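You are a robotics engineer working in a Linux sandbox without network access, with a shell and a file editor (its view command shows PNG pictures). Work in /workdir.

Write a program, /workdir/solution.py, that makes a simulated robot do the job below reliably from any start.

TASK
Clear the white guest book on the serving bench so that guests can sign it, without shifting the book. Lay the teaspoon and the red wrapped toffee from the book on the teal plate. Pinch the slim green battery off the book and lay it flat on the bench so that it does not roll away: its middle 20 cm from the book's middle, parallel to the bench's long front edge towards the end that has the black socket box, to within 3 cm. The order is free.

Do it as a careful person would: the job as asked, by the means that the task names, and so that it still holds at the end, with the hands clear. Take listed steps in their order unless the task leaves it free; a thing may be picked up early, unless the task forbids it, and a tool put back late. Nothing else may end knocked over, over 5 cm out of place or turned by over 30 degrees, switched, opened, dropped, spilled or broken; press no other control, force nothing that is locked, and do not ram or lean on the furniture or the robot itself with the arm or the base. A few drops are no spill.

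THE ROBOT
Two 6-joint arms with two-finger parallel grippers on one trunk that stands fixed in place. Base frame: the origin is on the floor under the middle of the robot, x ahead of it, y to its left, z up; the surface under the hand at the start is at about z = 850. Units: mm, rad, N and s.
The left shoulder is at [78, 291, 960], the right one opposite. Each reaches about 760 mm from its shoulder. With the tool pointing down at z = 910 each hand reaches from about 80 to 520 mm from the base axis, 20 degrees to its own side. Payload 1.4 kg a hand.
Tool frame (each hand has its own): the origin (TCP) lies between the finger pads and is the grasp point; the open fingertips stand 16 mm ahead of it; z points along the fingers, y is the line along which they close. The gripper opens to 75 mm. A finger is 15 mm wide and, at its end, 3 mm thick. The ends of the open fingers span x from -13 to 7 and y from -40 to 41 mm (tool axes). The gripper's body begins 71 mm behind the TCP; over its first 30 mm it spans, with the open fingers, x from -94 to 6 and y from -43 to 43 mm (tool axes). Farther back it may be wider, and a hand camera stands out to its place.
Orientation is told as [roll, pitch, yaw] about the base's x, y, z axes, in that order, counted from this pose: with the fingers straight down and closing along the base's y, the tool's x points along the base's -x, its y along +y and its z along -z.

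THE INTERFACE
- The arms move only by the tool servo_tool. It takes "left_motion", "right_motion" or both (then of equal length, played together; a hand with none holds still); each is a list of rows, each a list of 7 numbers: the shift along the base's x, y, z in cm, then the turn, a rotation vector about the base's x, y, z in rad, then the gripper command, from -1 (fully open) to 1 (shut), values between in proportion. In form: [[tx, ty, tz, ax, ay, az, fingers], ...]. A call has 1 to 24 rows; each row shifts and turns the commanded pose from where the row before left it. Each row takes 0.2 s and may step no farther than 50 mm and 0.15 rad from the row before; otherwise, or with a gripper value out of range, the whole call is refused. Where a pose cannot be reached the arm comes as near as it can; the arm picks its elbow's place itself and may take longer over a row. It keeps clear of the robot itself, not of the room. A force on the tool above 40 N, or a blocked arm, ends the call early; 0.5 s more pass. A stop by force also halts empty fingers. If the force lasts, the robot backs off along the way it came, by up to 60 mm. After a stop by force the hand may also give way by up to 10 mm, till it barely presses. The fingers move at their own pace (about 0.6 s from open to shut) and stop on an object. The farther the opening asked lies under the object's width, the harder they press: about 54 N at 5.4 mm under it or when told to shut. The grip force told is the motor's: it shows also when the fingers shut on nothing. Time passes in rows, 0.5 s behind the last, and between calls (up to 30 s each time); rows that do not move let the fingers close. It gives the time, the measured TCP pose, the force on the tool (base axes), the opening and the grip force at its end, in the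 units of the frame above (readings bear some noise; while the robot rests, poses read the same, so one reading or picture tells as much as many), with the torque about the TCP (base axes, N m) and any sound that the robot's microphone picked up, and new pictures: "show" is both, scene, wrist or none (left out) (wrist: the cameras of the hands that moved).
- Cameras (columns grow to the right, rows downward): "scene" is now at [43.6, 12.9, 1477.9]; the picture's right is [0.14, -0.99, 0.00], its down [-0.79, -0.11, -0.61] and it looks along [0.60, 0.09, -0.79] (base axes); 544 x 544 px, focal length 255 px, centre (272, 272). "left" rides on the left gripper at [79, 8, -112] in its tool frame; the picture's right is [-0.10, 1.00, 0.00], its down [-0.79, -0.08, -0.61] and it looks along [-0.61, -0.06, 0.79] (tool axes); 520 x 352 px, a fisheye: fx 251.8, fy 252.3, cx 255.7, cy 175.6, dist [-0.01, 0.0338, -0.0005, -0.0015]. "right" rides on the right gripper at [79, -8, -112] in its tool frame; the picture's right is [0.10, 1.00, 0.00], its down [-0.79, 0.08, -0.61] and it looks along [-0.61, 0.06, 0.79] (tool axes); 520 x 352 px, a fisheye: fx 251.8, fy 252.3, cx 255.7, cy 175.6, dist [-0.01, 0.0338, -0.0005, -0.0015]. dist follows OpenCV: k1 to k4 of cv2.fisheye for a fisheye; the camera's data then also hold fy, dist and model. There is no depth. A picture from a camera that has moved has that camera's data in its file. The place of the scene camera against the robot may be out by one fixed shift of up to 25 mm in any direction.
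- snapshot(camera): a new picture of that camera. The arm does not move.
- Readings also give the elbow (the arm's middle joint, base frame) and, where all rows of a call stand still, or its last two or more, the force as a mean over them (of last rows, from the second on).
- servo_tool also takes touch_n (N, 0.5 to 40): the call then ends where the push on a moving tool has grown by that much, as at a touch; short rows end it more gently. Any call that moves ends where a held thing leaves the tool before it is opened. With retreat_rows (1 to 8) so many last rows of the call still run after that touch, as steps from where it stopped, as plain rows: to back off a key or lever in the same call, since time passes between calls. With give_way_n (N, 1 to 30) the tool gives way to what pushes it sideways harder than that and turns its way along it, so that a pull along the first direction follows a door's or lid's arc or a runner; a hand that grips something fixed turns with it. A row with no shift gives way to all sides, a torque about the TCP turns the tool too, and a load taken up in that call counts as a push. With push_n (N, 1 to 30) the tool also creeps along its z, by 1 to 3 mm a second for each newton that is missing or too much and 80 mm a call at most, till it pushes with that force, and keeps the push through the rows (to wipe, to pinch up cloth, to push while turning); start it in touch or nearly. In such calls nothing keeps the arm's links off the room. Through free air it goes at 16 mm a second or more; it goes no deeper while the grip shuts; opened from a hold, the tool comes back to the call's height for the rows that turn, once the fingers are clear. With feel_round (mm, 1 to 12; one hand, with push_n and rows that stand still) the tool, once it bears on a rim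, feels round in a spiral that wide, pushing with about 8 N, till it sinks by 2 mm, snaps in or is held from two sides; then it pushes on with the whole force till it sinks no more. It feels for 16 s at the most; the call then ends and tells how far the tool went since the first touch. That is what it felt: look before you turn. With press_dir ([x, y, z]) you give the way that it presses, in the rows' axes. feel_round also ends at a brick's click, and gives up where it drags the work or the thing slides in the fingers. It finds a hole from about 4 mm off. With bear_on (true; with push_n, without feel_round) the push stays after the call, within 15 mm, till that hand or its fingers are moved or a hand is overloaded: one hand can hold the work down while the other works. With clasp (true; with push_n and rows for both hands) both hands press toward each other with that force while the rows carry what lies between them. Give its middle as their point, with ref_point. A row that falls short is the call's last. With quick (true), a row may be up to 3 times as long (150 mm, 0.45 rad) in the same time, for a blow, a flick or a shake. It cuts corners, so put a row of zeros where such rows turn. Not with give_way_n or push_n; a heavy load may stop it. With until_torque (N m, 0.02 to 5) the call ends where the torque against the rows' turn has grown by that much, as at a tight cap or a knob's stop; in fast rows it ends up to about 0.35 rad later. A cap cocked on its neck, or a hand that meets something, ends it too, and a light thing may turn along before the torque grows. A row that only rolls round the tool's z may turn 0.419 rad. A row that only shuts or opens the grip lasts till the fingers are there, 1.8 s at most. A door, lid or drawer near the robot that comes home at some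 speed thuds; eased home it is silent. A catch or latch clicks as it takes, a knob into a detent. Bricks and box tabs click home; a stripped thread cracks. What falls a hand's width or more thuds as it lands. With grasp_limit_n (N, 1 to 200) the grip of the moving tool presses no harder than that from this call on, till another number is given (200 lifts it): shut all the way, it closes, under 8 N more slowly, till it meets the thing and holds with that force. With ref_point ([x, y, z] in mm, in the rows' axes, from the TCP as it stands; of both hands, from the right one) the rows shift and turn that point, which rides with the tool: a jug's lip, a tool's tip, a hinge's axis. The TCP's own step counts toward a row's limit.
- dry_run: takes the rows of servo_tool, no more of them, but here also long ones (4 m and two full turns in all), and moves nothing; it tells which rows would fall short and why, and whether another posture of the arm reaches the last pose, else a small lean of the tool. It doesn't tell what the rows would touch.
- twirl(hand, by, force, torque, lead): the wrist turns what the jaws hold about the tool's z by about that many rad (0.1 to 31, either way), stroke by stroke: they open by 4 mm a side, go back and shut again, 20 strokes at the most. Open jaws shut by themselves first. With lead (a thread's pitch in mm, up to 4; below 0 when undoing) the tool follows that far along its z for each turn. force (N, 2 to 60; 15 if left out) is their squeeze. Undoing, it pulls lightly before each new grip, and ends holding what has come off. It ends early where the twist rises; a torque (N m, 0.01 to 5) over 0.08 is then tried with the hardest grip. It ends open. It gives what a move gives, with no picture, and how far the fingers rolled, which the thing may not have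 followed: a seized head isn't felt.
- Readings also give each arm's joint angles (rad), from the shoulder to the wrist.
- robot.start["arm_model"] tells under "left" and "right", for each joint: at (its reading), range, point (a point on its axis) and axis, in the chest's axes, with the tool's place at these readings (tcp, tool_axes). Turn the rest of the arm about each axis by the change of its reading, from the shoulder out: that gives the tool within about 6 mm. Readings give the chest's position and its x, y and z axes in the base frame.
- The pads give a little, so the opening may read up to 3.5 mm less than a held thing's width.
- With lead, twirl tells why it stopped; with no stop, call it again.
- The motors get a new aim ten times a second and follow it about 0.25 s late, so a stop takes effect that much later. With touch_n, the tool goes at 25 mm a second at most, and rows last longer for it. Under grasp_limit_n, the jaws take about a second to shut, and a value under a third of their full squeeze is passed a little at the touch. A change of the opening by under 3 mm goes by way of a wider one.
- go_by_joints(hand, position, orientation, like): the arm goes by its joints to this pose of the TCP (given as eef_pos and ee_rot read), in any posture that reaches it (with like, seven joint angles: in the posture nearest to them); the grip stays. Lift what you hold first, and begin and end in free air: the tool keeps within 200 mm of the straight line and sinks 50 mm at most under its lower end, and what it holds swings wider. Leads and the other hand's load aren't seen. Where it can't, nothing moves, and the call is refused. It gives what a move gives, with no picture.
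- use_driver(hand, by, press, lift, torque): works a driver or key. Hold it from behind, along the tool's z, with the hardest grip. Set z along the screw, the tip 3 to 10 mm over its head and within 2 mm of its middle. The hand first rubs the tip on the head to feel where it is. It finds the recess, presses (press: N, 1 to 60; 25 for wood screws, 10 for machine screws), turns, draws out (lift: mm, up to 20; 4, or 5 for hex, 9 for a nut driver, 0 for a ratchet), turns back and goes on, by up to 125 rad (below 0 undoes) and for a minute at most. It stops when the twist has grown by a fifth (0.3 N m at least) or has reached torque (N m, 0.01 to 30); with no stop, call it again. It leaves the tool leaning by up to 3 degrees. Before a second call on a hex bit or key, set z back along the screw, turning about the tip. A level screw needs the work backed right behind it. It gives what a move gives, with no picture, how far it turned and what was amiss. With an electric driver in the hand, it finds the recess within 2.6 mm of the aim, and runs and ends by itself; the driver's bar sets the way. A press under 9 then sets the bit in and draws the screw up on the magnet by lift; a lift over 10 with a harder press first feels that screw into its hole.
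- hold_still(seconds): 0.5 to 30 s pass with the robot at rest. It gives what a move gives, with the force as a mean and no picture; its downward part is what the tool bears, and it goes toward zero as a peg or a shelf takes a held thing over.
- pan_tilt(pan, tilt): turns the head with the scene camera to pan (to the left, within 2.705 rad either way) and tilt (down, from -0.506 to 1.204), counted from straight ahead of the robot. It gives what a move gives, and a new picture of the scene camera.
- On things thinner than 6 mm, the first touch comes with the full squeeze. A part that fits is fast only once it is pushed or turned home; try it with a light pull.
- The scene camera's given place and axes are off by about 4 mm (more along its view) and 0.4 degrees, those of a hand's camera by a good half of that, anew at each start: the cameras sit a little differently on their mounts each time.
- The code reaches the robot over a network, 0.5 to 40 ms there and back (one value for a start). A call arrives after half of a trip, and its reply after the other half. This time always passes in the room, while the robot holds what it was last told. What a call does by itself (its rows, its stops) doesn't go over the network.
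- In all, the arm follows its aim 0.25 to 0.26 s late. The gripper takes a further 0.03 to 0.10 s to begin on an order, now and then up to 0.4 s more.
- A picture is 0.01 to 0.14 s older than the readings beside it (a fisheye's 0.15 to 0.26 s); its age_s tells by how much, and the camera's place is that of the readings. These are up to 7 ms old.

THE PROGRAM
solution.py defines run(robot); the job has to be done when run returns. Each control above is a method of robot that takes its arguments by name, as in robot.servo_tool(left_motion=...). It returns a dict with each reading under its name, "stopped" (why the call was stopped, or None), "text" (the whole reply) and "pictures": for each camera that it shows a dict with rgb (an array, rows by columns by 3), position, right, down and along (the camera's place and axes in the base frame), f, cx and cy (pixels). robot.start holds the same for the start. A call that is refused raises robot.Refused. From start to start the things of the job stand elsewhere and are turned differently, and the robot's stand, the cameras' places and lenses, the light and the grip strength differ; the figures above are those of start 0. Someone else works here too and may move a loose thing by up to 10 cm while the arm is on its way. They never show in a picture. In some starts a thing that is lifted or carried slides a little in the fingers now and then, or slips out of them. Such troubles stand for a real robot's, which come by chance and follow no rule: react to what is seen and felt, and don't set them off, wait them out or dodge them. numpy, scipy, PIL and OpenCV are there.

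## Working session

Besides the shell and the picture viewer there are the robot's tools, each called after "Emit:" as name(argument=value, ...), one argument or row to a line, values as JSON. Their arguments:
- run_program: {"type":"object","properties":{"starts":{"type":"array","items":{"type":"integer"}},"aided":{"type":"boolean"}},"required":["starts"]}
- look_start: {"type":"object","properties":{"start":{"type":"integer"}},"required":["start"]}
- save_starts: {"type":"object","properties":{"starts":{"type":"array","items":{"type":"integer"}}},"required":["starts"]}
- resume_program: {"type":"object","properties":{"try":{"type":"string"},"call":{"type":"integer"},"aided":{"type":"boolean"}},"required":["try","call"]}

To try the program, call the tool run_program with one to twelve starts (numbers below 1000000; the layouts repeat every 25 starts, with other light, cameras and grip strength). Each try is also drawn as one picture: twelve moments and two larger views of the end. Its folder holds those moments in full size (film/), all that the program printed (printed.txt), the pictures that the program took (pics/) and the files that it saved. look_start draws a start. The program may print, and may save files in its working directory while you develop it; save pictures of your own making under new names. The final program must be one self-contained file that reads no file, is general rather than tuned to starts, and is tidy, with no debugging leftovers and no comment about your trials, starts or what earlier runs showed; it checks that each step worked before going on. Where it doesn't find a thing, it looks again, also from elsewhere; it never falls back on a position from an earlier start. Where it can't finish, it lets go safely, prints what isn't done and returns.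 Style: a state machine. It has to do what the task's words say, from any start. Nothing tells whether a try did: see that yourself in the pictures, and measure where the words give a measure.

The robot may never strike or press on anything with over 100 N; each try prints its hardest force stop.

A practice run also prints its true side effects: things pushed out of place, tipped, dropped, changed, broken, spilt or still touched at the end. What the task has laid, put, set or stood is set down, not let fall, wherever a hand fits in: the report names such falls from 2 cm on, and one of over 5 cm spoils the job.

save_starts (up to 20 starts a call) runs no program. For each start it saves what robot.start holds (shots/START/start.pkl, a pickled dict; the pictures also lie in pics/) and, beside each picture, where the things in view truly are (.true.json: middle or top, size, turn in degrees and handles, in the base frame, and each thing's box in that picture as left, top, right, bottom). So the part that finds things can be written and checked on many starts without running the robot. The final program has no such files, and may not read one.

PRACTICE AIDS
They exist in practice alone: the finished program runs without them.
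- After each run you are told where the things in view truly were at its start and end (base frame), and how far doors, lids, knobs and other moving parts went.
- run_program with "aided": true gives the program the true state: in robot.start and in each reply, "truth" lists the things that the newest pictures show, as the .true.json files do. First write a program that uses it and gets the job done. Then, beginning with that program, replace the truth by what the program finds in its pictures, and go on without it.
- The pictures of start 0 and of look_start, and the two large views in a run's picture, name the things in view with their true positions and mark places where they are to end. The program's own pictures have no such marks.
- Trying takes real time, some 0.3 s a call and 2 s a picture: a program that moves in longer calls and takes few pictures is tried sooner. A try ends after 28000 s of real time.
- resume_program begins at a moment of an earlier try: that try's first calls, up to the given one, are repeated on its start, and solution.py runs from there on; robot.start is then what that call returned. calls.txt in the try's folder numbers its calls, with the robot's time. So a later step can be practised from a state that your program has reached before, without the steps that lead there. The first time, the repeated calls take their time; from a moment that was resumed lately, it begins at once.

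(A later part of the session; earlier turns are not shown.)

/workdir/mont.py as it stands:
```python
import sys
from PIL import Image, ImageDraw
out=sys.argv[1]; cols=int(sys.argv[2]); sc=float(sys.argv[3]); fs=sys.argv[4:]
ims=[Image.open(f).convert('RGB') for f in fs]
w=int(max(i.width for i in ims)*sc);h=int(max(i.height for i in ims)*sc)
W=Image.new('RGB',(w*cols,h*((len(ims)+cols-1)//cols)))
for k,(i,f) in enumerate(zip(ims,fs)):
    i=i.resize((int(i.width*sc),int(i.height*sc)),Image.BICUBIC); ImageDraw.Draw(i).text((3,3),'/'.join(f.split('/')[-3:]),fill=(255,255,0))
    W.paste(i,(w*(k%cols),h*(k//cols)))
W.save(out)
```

```bash
cd /workdir && sed -n 1010,1473p solution.py
```

```text
        best = (200, None)
        for cost, grip in sorted(choices, key=cheapest):
            if cost < best[0]:
                best = min(best, (cost + crowding(layout, thing, grip), grip), key=cheapest)
        bests.append(best)
    return sorted((best for best in bests if best[1]), key=cheapest)


def effort(layout, arm, thing, grip):
    """The arm's strain at a grip and on the way down to it; endless unless its camera stays clear."""
    tcp, tool = grip.pose(thing)
    camera = tcp + tool @ CAMERA
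    if camera[2] - 24 < layout.top(camera[:2] + 22 * CIRCLE[::6], thing.kind).max():
        return np.inf
    return max(arm.strain(hover(tcp), tool), arm.strain(tcp, tool))


def elbow_room(layout, thing):
    """The least distance from a thing's middle line to that of any other."""
    def line(some):
        return some.point(np.linspace(*some.kind.stations[[0, -1], 0], 15))
    return min([distance(line(thing)[:, None], line(other)).min()
                for other in layout.things.values() if other.kind is not thing.kind], default=np.inf)


def final_places(layout, thing, yaw):
    """Where the thing may end, lying at this yaw, with a cost each."""
    kind = thing.kind
    if kind is BATTERY:
        spots = layout.battery_goal() + np.vstack([[0, 0], 12 * CIRCLE[::12]])
        places = [Thing(kind, spot, yaw, BENCH_Z) for spot in spots]
        return [(distance(place.xy, spots[0]) / 4, place) for place in places
                if elbow_room(layout, place) > 22 and layout.surface(place.xy) == BENCH_Z]
    aside = heading(yaw + np.pi / 2)
    if kind is SPOON:
        middle = layout.plate + 6 * heading(yaw)
        spots = [(abs(shift) / 5, middle + shift * aside) for shift in (0, -15, 15, -30, 30)]
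    else:
        spots = [(0, layout.plate + 46 * way) for way in CIRCLE[::6]] + [(2, layout.plate)]
    places = [(cost, Thing(kind, spot, yaw, PLATE_FLOOR_Z)) for cost, spot in spots]
    return [(cost + max(0, 44 - elbow_room(layout, place)) / 2, place) for cost, place in places
            if elbow_room(layout, place) > 26]


def relay_places(layout, thing, yaw):
    """Level, free places before the robot where the other hand can take the thing over."""
    places = []
    for spot in np.mgrid[380:620:20, -120:140:20].reshape(2, -1).T.astype(float):
        place = Thing(thing.kind, spot, yaw, float(layout.surface(spot)))
        ends = place.point(thing.kind.stations[[0, -1], 0] * 0.8)
        around = np.vstack([ends, spot + 30 * CIRCLE[::6]])
        if (np.all(layout.surface(around) == place.z) and layout.behind_edge(around).min() > 30
                and elbow_room(layout, place) > 35 and distance(spot, thing.xy) > 40):
            places.append((40 + (spot[0] + abs(spot[1])) / 20, place))
    return places


def plan_goal(layout, arm, thing, grip, find_places):
    """The best place and tilt to set the thing down at with this grip, with its cost, or None."""
    tilt = min(grip.tilt, max(TILTS[3], grip.tilt - 0.2)) if thing.kind is TOFFEE else grip.tilt
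    target = layout.battery_goal() if thing.kind is BATTERY else layout.plate
    outward = np.arctan2(*(target - arm.shoulder)[::-1])
    square = layout.edge_yaw if thing.kind is BATTERY else outward
    options = []
    for extra, yaw in ((0, thing.yaw), (3, square - grip.yaw)):
        twist = abs(wrap(yaw + grip.yaw - square))
        options += [(cost + extra + 6 * twist ** 2 + distance(place.xy, thing.xy) / 100, place)
                    for cost, place in find_places(layout, thing, yaw)]
    for cost, place in sorted(options, key=cheapest)[:6]:
        strain = effort(layout, arm, place, replace(grip, tilt=tilt))
        if strain < np.inf:
            return place, tilt, cost + strain
    return None


def plan_transfer(layout, arms, thing):
    """Chooses arm, grip and goal for a thing: straight to its place if possible. Or None."""
    options = grips(layout, thing)
    for find_places in (final_places, relay_places):
        best, least = None, np.inf
        for arm in arms:
            outward = np.arctan2(*(thing.xy - arm.shoulder)[::-1])
            for cost, grip in options:
                twist = abs(wrap(thing.yaw + grip.yaw - outward))
                for tilt in TILTS if twist < 2.0 else ():
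                    so_far = cost + 3 * twist + 70 * (tilt - TILTS[0]) ** 2
                    if so_far > least:
                        break
                    tilted = replace(grip, tilt=tilt)
                    so_far += effort(layout, arm, thing, tilted)
                    goal = so_far < least and plan_goal(layout, arm, thing, tilted, find_places)
                    if goal and so_far + goal[2] < least:
                        least = so_far + goal[2]
                        best = Transfer(arm, tilted, goal[0], goal[1], least)
        if best:
            return best
    return None


def plan_nudge(layout, arms, thing):
    """Chooses arm and pose to draw the plate away from a thing, by the inside of its far wall. Or None."""
    line = thing.point(np.linspace(*thing.kind.stations[[0, -1], 0], 29))
    away = np.arctan2(*(layout.plate - line[distance(line, layout.plate).argmin()])[::-1])
    step = NUDGE_LENGTH * heading(away)
    moved = layout.plate + step
    if outside_book(moved, layout.book, layout.book_yaw) < PLATE_RADIUS or layout.behind_edge(moved) < 80:
        return None
    options = []
    for arm, swing, tilt in product(arms, (0, -0.6, 0.6), TILTS):
        spot = layout.plate + (PLATE_FLAT_RADIUS - 3) * heading(away + swing)
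        place = Thing(thing.kind, spot, np.arctan2(*(spot - arm.shoulder)[::-1]), PLATE_FLOOR_Z)
        press = Grip(0, 0, 0, NEARLY_SHUT, 3.0, tilt)
        cost = crowding(layout, place, press) + effort(layout, arm, place, press)
        options.append((cost + 30 * abs(swing) + 70 * (tilt - TILTS[0]) ** 2,
                        Nudge(arm, *press.pose(place), at_height(step, 0))))
    cost, nudge = min(options, key=cheapest)
    return nudge if cost < 80 else None


# ---------------------------------------------------------------- the job

class State(Enum):
    SURVEY = auto()
    SEARCH = auto()
    CHOOSE = auto()
    NUDGE = auto()
    APPROACH = auto()
    STRADDLE = auto()
    BACK_OFF = auto()
    PINCH = auto()
    CARRY = auto()
    SET_DOWN = auto()
    RELEASE = auto()
    LEVEL = auto()
    RECOVER = auto()
    FINISH = auto()
    END = auto()


class Job:
    HEAD_POSES = ((0.1, 0.95), (-0.2, 0.85), (0.35, 1.05), (0.0, 0.7))
    MOST_ATTEMPTS = 8
    MOST_TROUBLES = 14
    MOST_NUDGES = 3
    PLATE_PLAY = 18.0       # once drawn this far, the plate is left where it is
    LOOKING_GAP = 26.0
    GRIP_FORCE = 25.0
    CARRY_CLEARANCE = 20.0

    def __init__(self, robot):
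        self.robot = robot
        self.arms = [Arm(robot, side) for side in ("left", "right")]
        self.layout = None
        self.attempts = dict.fromkeys(KINDS, 0)
        self.kind = self.transfer = self.nudging = None
        self.held_at = None         # the point under the held thing's middle, in the tool
        self.laid = set()           # the kinds that were last set down, not dropped
        self.phantoms = []          # things that the head showed where a hand then found none
        self.plate_places = []      # where the plate stood against the book before each nudge
        self.troubles = 0

    def run(self):
        state = State.SURVEY
        while state is not State.END:
            try:
                state = getattr(self, state.name.lower())()
            except (Interrupted, self.robot.Refused) as trouble:
                print(f"{state.name.lower()}: {trouble}")
                self.troubles += 1
                state = State.END if state is State.FINISH else State.RECOVER
        left = [kind.name for kind in KINDS if not (self.layout and self.layout.in_place(kind))]
        print("Not done: " + ", ".join(left) if left else "Done: the book is clear and all things are in place.")

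    @property
    def arm(self):
        return self.transfer.arm

    @property
    def thing(self):
        return self.layout.things[self.kind]

    def holding(self):
        return self.held_at is not None and self.arm.gap > self.kind.least_gap

    def done(self, kind):
        return kind in self.laid and self.layout.in_place(kind)

    def look(self, arm):
        """Takes a hand picture and corrects the hand's error and the plate's place from it."""
        view = arm.view()
        fit = locate_hand(view, self.layout, arm.error, arm.error_known)
        if fit.sound() and distance(fit.state[:3], 0) < 45:
            arm.error, arm.error_known = fit.state[:6], True
            if fit.on_plate >= 22:
                self.layout.plate = fit.state[9:]
        view.correct(arm.error)
        return view

    def track(self, view, spot, kinds):
        """Updates the things near a spot from a hand's view. Returns the kinds that it shows."""
        layout, shown = self.layout, []
        for kind, known in list(layout.things.items()):
            if kind in kinds and distance(known.xy, spot) < 130:
                thing = follow_thing(view, layout, known)
                if thing:
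                    layout.things[kind] = thing
                    shown.append(kind)
        return shown

    def sight(self, must_show=True):
        """Looks at the thing to be pinched and its neighbours. Returns how far it has shifted."""
        before, view = self.thing, self.look(self.arm)
        if not self.arm.error_known:
            raise Interrupted("the book isn't where it was")
        if self.kind not in self.track(view, before.xy, KINDS) and must_show:
            self.phantoms.append(before)
            raise Interrupted(f"the {self.kind.name} isn't where it was")
        return distance(self.thing.xy, before.xy)

    def missing(self):
        return [kind for kind in KINDS if kind not in self.layout.things]

    def needs_nudge(self, arms, thing):
        """Plans a nudge if the plate is in the way of pinching a thing, and still has some play."""
        layout, places = self.layout, self.plate_places
        drawn = distance(layout.plate - layout.book, places[0]) if places else 0
        wanted = layout.hemmed_in(thing) and drawn < self.PLATE_PLAY and len(places) < self.MOST_NUDGES
        self.nudging = plan_nudge(layout, arms, thing) if wanted else None
        return self.nudging is not None

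    def survey(self):
        """With both hands out of the way, maps the bench; turns the head for what is missing."""
        for arm in self.arms:
            arm.park()
        self.layout = None
        for pan, tilt in self.HEAD_POSES:
            layout = map_bench(self.robot.pan_tilt(pan=pan, tilt=tilt)["pictures"]["scene"])
            if layout is None:
                continue
            self.layout, seen = self.layout or layout, layout.things
            layout.things = {}
            for kind in set(seen) & set(self.missing()):
                thing = replace(seen[kind], xy=seen[kind].xy + self.layout.book - layout.book)
                if not any(ghost.kind is kind and distance(ghost.xy, thing.xy) < 10 for ghost in self.phantoms):
                    self.layout.things[kind] = thing
            if not self.missing():
                return State.CHOOSE
        return State.SEARCH if self.layout else State.FINISH

    def search(self):
        """Looks from close by, with the hand cameras, for things that the head doesn't show."""
        layout = self.layout
        for spot in (layout.book, layout.plate, layout.battery_goal()):
            arm = min(self.arms, key=lambda arm: distance(arm.shoulder, spot))
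            outward = np.arctan2(*(spot - arm.shoulder)[::-1])
            arm.move(at_height(spot - 40 * heading(outward), BOOK_Z + 100), tool_axes(TILTS[2], outward))
            view = self.look(arm)
            for kind in self.missing():
                thing, score = find_thing(view, layout, kind, spot, 200)
                if score > kind.least_score + 0.1:
                    layout.things[kind] = thing
            arm.park()
            if not self.missing():
                break
        return State.CHOOSE

    def choose(self):
        """Takes the first thing that is out of place and can be got at."""
        transfers = []
        for kind in KINDS:
            if kind in self.layout.things and not self.done(kind) and self.attempts[kind] < self.MOST_ATTEMPTS:
                if self.needs_nudge(self.arms, self.layout.things[kind]):
                    return State.NUDGE
                transfer = plan_transfer(self.layout, self.arms, self.layout.things[kind])
                if transfer:
                    transfers.append(transfer)
                    if transfer.cost < 25:
                        break
        if not transfers:
            return State.FINISH
        self.transfer = min(transfers, key=lambda transfer: transfer.cost)
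        self.kind = self.transfer.goal.kind
        self.attempts[self.kind] += 1
        return State.APPROACH

    def nudge(self):
        """Draws the plate a little away from a thing that has come to lie at its rim."""
        nudge, plate = self.nudging, self.layout.plate
        arm = nudge.arm
        self.plate_places.append(plate - self.layout.book)
        arm.come_over(nudge.tcp, nudge.tool, NEARLY_SHUT)
        self.look(arm)
        if not arm.error_known or distance(self.layout.plate, plate) > 10:
            raise Interrupted("the plate isn't where it was")
        arm.move(nudge.tcp + 17 * UP, nudge.tool, 6)
        if not arm.touch_down(nudge.tcp):
            raise Interrupted("the fingers don't find the plate")
        arm.slide(nudge.step)
        return State.SURVEY

    def replan(self):
        """Plans anew for the thing as it is seen now, unless the other arm would do better."""
        transfer = plan_transfer(self.layout, [self.arm], self.thing)
        if transfer is None or transfer.cost > self.transfer.cost + 30:
            transfer = plan_transfer(self.layout, self.arms, self.thing)
        if transfer is None or transfer.arm is not self.arm:
            raise Interrupted(f"the {self.kind.name} needs another plan")
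        self.transfer = transfer

    def approach(self):
        """Hovers over the thing and looks, until the thing is where the hand expects it."""
        arm = self.arm
        for _ in range(4):
            grip = self.transfer.grip
            arm.come_over(*grip.pose(self.thing), max(grip.opening, self.LOOKING_GAP))
            if self.sight() > 15 and self.kind is BATTERY and self.attempts[BATTERY] < 4:
                return State.SURVEY     # it may have been turned, and only the head tells its ends apart
            if self.needs_nudge([arm], self.thing):
                return State.NUDGE
            self.replan()
            tcp, tool = self.transfer.grip.pose(self.thing)
            if distance(tcp[:2], arm.tcp[:2]) < 35 and distance(rotation_vector(tool @ arm.tool.T), 0) < 0.3:
                return State.STRADDLE
        raise Interrupted(f"the {self.kind.name} doesn't keep still")

    def straddle(self):
        """Lowers the open fingers round the thing, just clear of what it lies on."""
        arm, grip = self.arm, self.transfer.grip
        arm.opening = max(grip.opening, self.LOOKING_GAP)
        tcp, tool = grip.pose(self.thing)
        arm.move(tcp + READY_HEIGHT * UP, tool, 7)
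        if self.sight() > 8:
            return State.BACK_OFF
        if arm.opening > grip.opening + 1:
            arm.set_fingers(grip.opening)
        for _ in range(3):
            tcp = grip.pose(self.thing)[0]
            if not arm.creep(tcp):
                if arm.tcp[2] > tcp[2] + 6:
                    break
                grip.clearance += arm.tcp[2] - tcp[2]
            if self.sight(must_show=False) > 8:
                return State.BACK_OFF
            if arm.near(grip.pose(self.thing)[0], 4):
                return State.PINCH
        raise Interrupted(f"the fingers don't get round the {self.kind.name}")

    def back_off(self):
        """Rises clear of a thing that has shifted, to come at it again."""
        self.arm.rise_to(hover(self.arm.tcp)[2])
        if self.attempts[self.kind] >= self.MOST_ATTEMPTS:
            raise Interrupted(f"the {self.kind.name} doesn't keep still")
        self.attempts[self.kind] += 1
        self.replan()
        return State.APPROACH

    def pinch(self):
        """Centres the fingers, so that closing doesn't push the thing, and shuts them."""
        arm, grip = self.arm, self.transfer.grip
        for _ in range(12):
            thing, line = self.thing, arm.tool[:, 1]
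            off_centre = (at_height(thing.point(grip.along), thing.ground(grip.along) + 7) - arm.tcp) @ line
            too_high = arm.tcp[2] - grip.pose(thing)[0][2]
            if abs(off_centre) < self.kind.leeway and too_high < 2.2:
                break
            arm.shift(np.clip(off_centre, -1, 1) * line - np.clip(too_high - 1, 0, 1.5) * UP)
            self.sight(must_show=False)
        before = arm.tcp
        self.held_at = arm.tool.T @ (at_height(thing.xy, thing.ground(self.kind.feet).min()) - before)
        self.laid.discard(self.kind)
        arm.set_fingers(0, 6, grasp_limit_n=self.GRIP_FORCE)
        self.held_at -= arm.tool.T @ (arm.tcp - before) / 2
        if not self.holding():
            raise Interrupted(f"the fingers missed the {self.kind.name}")
        return State.CARRY

    def goal_pose(self, lift):
        goal = self.transfer.goal
        tool = tool_axes(self.transfer.goal_tilt, goal.yaw + self.transfer.grip.yaw)
        return at_height(goal.xy, goal.z + lift) - tool @ self.held_at, tool

    def carry(self):
        """Carries the thing just clear of what is on the way, and checks that the goal holds."""
        arm, layout, transfer = self.arm, self.layout, self.transfer
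        for _ in range(3):
            goal, start = transfer.goal, arm.tcp + arm.tool @ self.held_at
            way = np.linspace(start[:2], goal.xy, 30)[:, None, None]
            reach = self.kind.stations[-1, 0] + 15
            swept = way + np.multiply.outer(np.linspace(0, reach, 8), CIRCLE[::4])
            clear_z = layout.top(swept, self.kind).max() + self.CARRY_CLEARANCE
            height = arm.tcp[2] + clear_z - start[2]
            arm.rise_to(height, 5)
            if arm.tcp[2] < height - 4:     # a stretched arm falls short
                arm.move(at_height(arm.inward(arm.tcp, 15), height), arm.tool, 5)
            arm.move(*self.goal_pose(clear_z - goal.z), 13)
            if not self.holding():
                raise Interrupted(f"the {self.kind.name} has slipped out")
            plate = layout.plate
            self.track(self.look(arm), goal.xy, set(KINDS) - {self.kind})
            if goal.z == PLATE_FLOOR_Z:
                goal.xy = goal.xy + layout.plate - plate
            if elbow_room(layout, goal) < 21 or layout.surface(goal.xy) != goal.z:
                plan = (plan_goal(layout, arm, goal, transfer.grip, final_places)
                        or plan_goal(layout, arm, goal, transfer.grip, relay_places))
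                if plan is None:
                    break
                transfer.goal, transfer.goal_tilt, _ = plan
            if distance(self.goal_pose(0)[0][:2], arm.tcp[:2]) < 20:
                return State.SET_DOWN
        raise Interrupted(f"the place for the {self.kind.name} isn't free")

    def set_down(self):
        self.arm.move(*self.goal_pose(17), 6)
        if not self.arm.touch_down(self.goal_pose(0)[0]):
            raise Interrupted(f"nothing bears the {self.kind.name}")
        self.layout.things[self.kind] = self.transfer.goal
        return State.RELEASE

    def release(self):
        """Opens a little while easing off, lets the thing come to rest between the fingers, and rises."""
        arm = self.arm
        self.held_at = None
        self.laid.add(self.kind)
        width = arm.gap
        for spare, rows in ((5, 6), (14, 3)):
            arm.opening = min(width + spare, FULL_GAP)
            arm.shift(3 * UP, rows)
        arm.rise_to(arm.tcp[2] + 25, 4)
        plate_done = self.kind is not BATTERY and self.done(SPOON) and self.done(TOFFEE)
        return State.LEVEL if plate_done else State.SURVEY

    def level(self):
        """Presses the spoon's handle lightly, since a spoon can come to rest rolled on its bowl."""
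        arm, tool = self.arm, self.arm.tool
        if SPOON in self.track(self.look(arm), self.layout.plate, [SPOON]):
            spoon, foot = self.layout.things[SPOON], SPOON.feet[0]
            tcp = at_height(spoon.point(foot), spoon.ground(foot) + 1.5) - tool @ TIP
            arm.opening = NEARLY_SHUT
            arm.move(tcp + 25 * UP, tool, 8)
            self.look(arm)
            arm.touch_down(tcp)
            arm.rise_to(arm.tcp[2] + 25, 4)
        return State.SURVEY

    def recover(self):
        """Lets go safely of whatever is held, and starts again from a fresh look."""
        if self.transfer and self.arm.opening == 0:
            arm, held_at = self.arm, self.held_at if self.holding() else None
            self.held_at = None
            if held_at is not None:
                under = arm.tcp + arm.tool @ held_at
                arm.touch_down(arm.tcp + (self.layout.surface(under[:2]) - under[2]) * UP)
                return State.RELEASE
            arm.set_fingers(self.transfer.grip.opening, 3)
        return State.SURVEY if self.troubles <= self.MOST_TROUBLES else State.FINISH

    def finish(self):
        for arm in self.arms:
            arm.park()
        return State.END


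def run(robot):
    Job(robot).run()
```

```bash
cd /workdir && P=runs/049_start306/pics; python3 mont.py /tmp/m306.png 4 0.75 $P/007_scene.png $P/011_right.png $P/017_scene.png $P/123_right.png $P/164_right.png $P/171_right.png $P/191_scene.png $P/194_right.png $P/202_right.png $P/206_right.png $P/225_scene.png
python3 - <<'E'
from PIL import Image
P='/workdir/runs/049_start306/pics/'
ims=[Image.open(P+f).convert('RGB').crop((170,200,400,310)).resize((920,440),Image.BICUBIC) for f in ('007_scene.png','017_scene.png','191_scene.png','225_scene.png')]
W=Image.new('RGB',(1840,880))
for k,i in enumerate(ims): W.paste(i,(920*(k%2),440*(k//2)))
W.save('/tmp/z306.png')
P='/workdir/runs/049_start311/pics/'
ims=[Image.open(P+f).convert('RGB').crop((150,200,380,310)).resize((920,440),Image.BICUBIC) for f in ('045_scene.png','076_scene.png','143_scene.png','197_scene.png')]
W=Image.new('RGB',(1840,880))
for k,i in enumerate(ims): W.paste(i,(920*(k%2),440*(k//2)))
W.save('/tmp/z311.png')
E
```

```text
(no output)
```

View /tmp/z306.png

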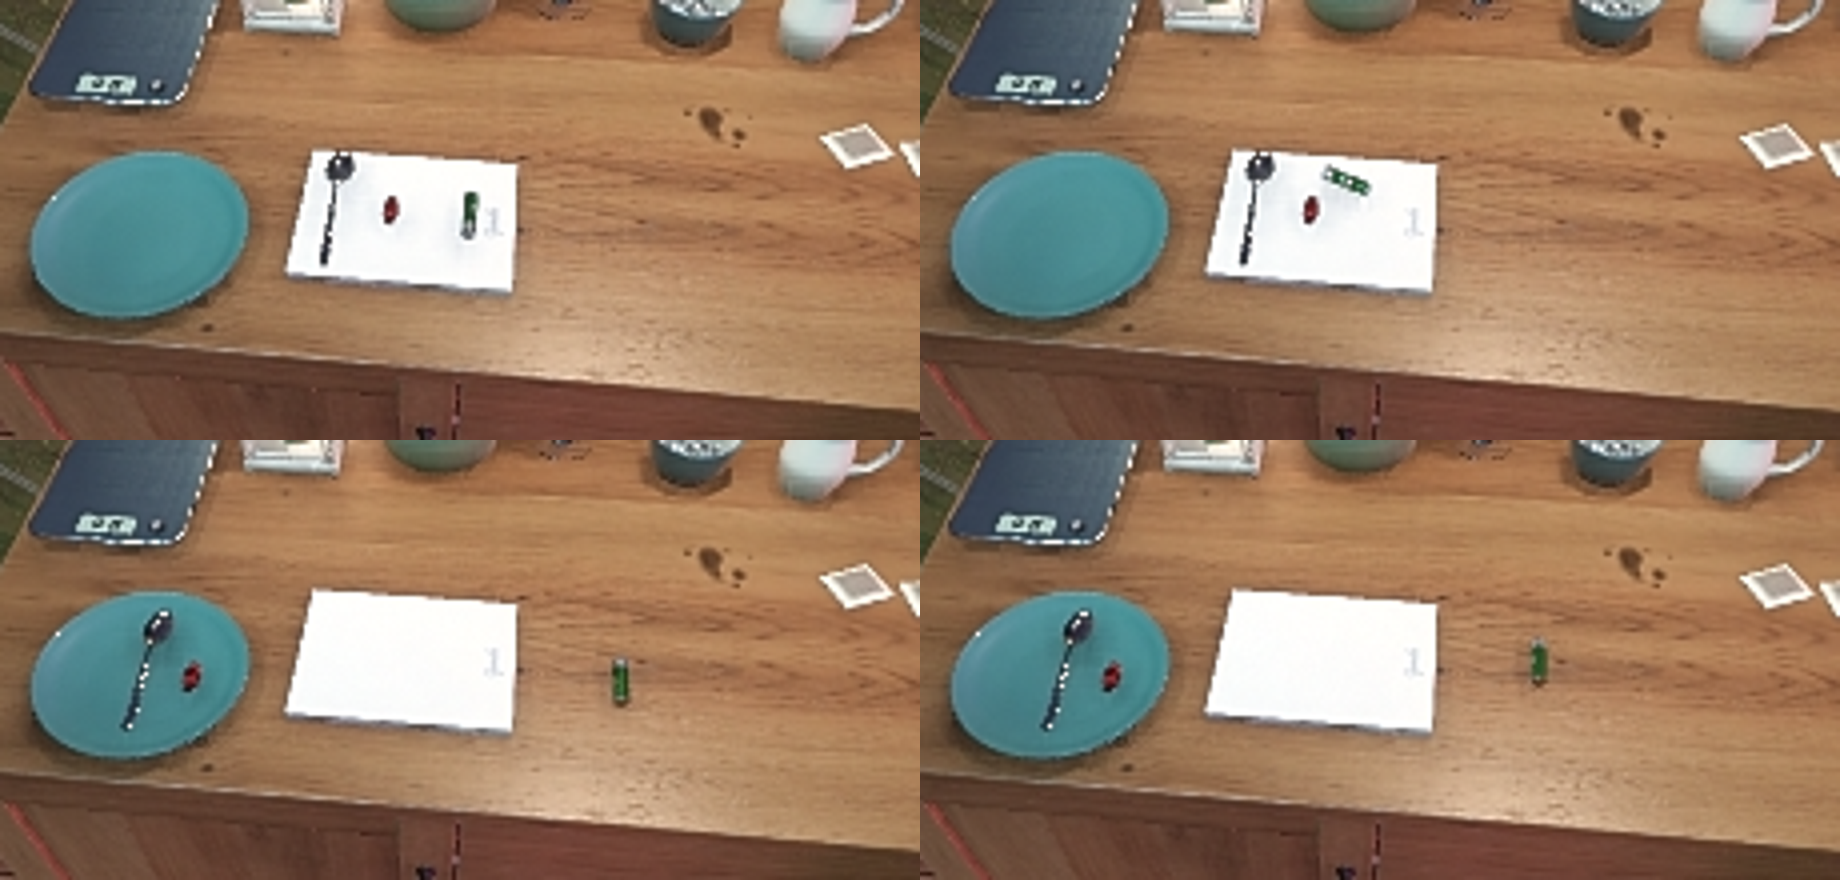

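View /tmp/z311.png

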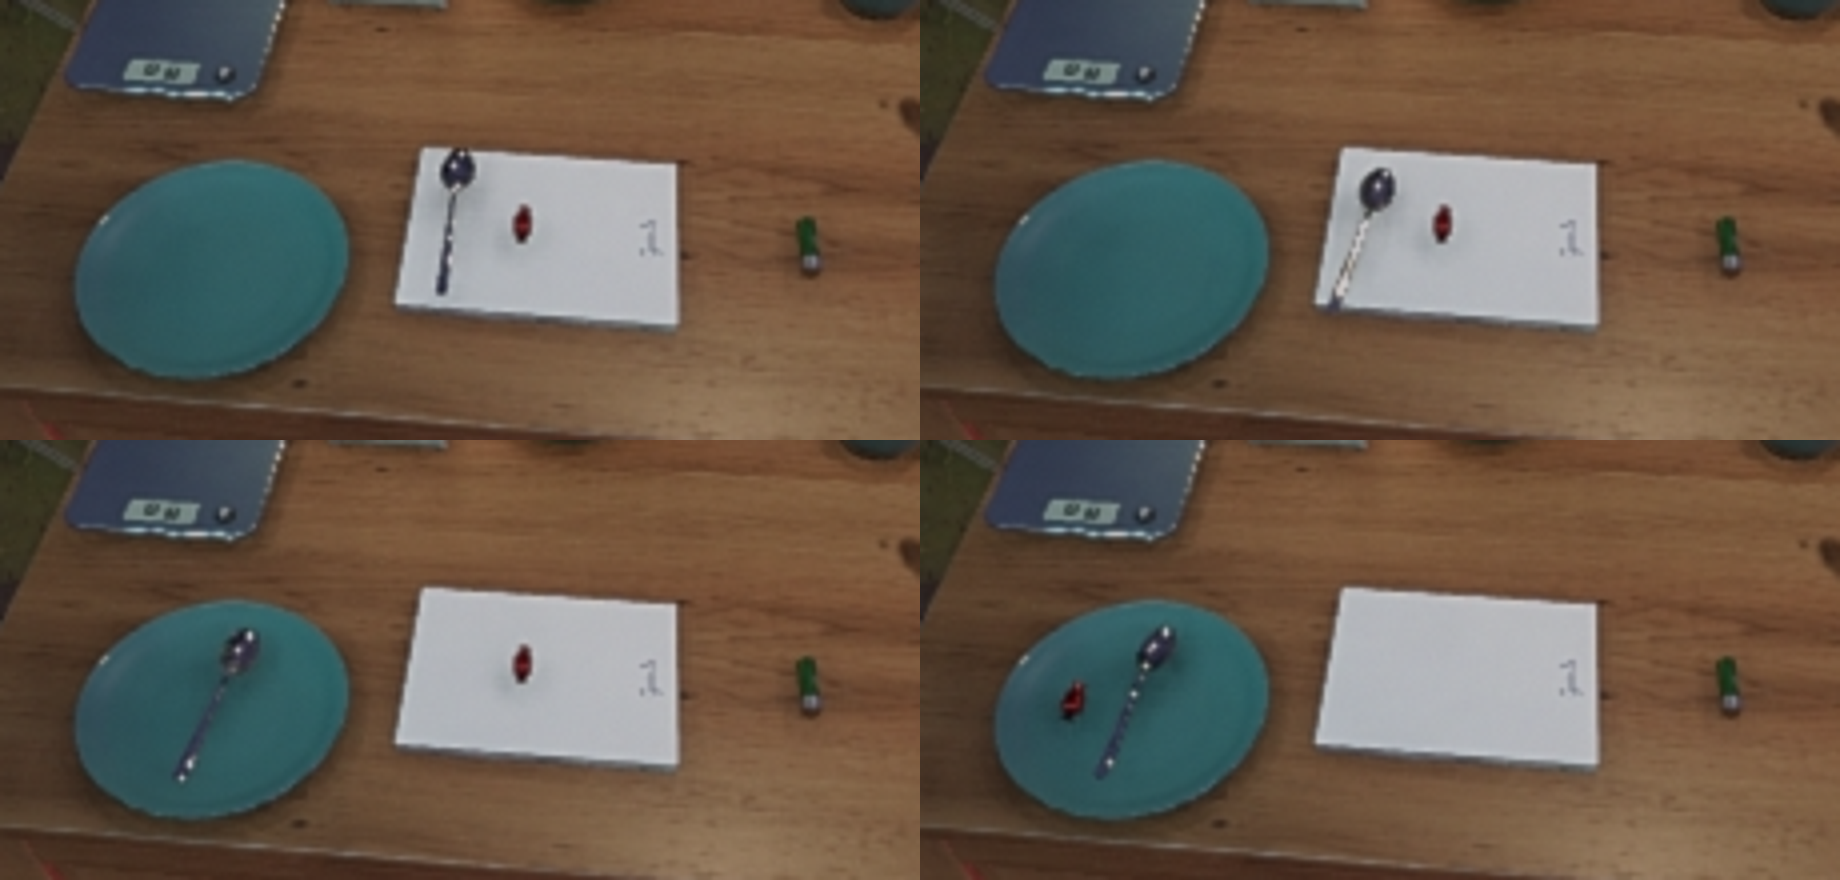

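```bash
cd /workdir && grep -il socket -r --include=*.json --include=*.txt --include=*.md --include=*.py . | head -20; ls; ls shots | wc -l; ls runs | head -20
```

```text
./src_v17/a_head.py
./solution_v23.py
./solution_v49.py
./src/a_head.py
./solution.py
./solution_v38.py
./src_v23/a_head.py
./src_v36/a_head.py
./src_v30/a_head.py
./src_v49/a_head.py
./src_v38/a_head.py
./runs/027_start3/solution.py
./runs/036_start59/solution.py
./runs/044_start9/solution.py
./runs/029_start42/solution.py
./runs/015_start0/solution.py
./runs/024_start5/solution.py
./runs/016_start3/solution.py
./runs/038_start203/solution.py
./runs/027_start14/solution.py
build.sh
drops.sh
edit.py
fing.py
fing2.py
fo.py
jan.py
jan2.py
jan3.py
jan4.py
jan5.py
kin.py
mont.py
ov.py
pics
plot.py
probe_head.py
runs
shots
so.py
solution.py
solution_v23.py
solution_v38.py
solution_v49.py
src
src_v17
src_v23
src_v30
src_v36
src_v38
src_v49
start0
summ.py
t_222.py
t_align.py
t_bat.py
t_book.py
t_cache.py
t_cap.py
t_carry.py
t_carry2.py
t_dbg.py
t_elbow.py
t_fit.py
t_follow.py
t_like.py
t_m2.py
t_mount.py
t_moves.py
t_nudge.py
t_plan.py
t_plan2.py
t_plate.py
t_roll.py
t_rough.py
t_scene.py
t_score.py
t_sfit.py
t_slips.py
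t_slook.py
t_sock.py
t_spoon.py
t_tuck.py
tl.py
tr.py
vis0.py
40
002_start1
004_start0
005_start18
006_start0
007_start0
008_start0
009_start0
010_start0
011_start0
012_start0
013_start0
014_start0
015_start0
015_start1
015_start18
016_start2
016_start3
016_start4
016_start5
016_start6
```

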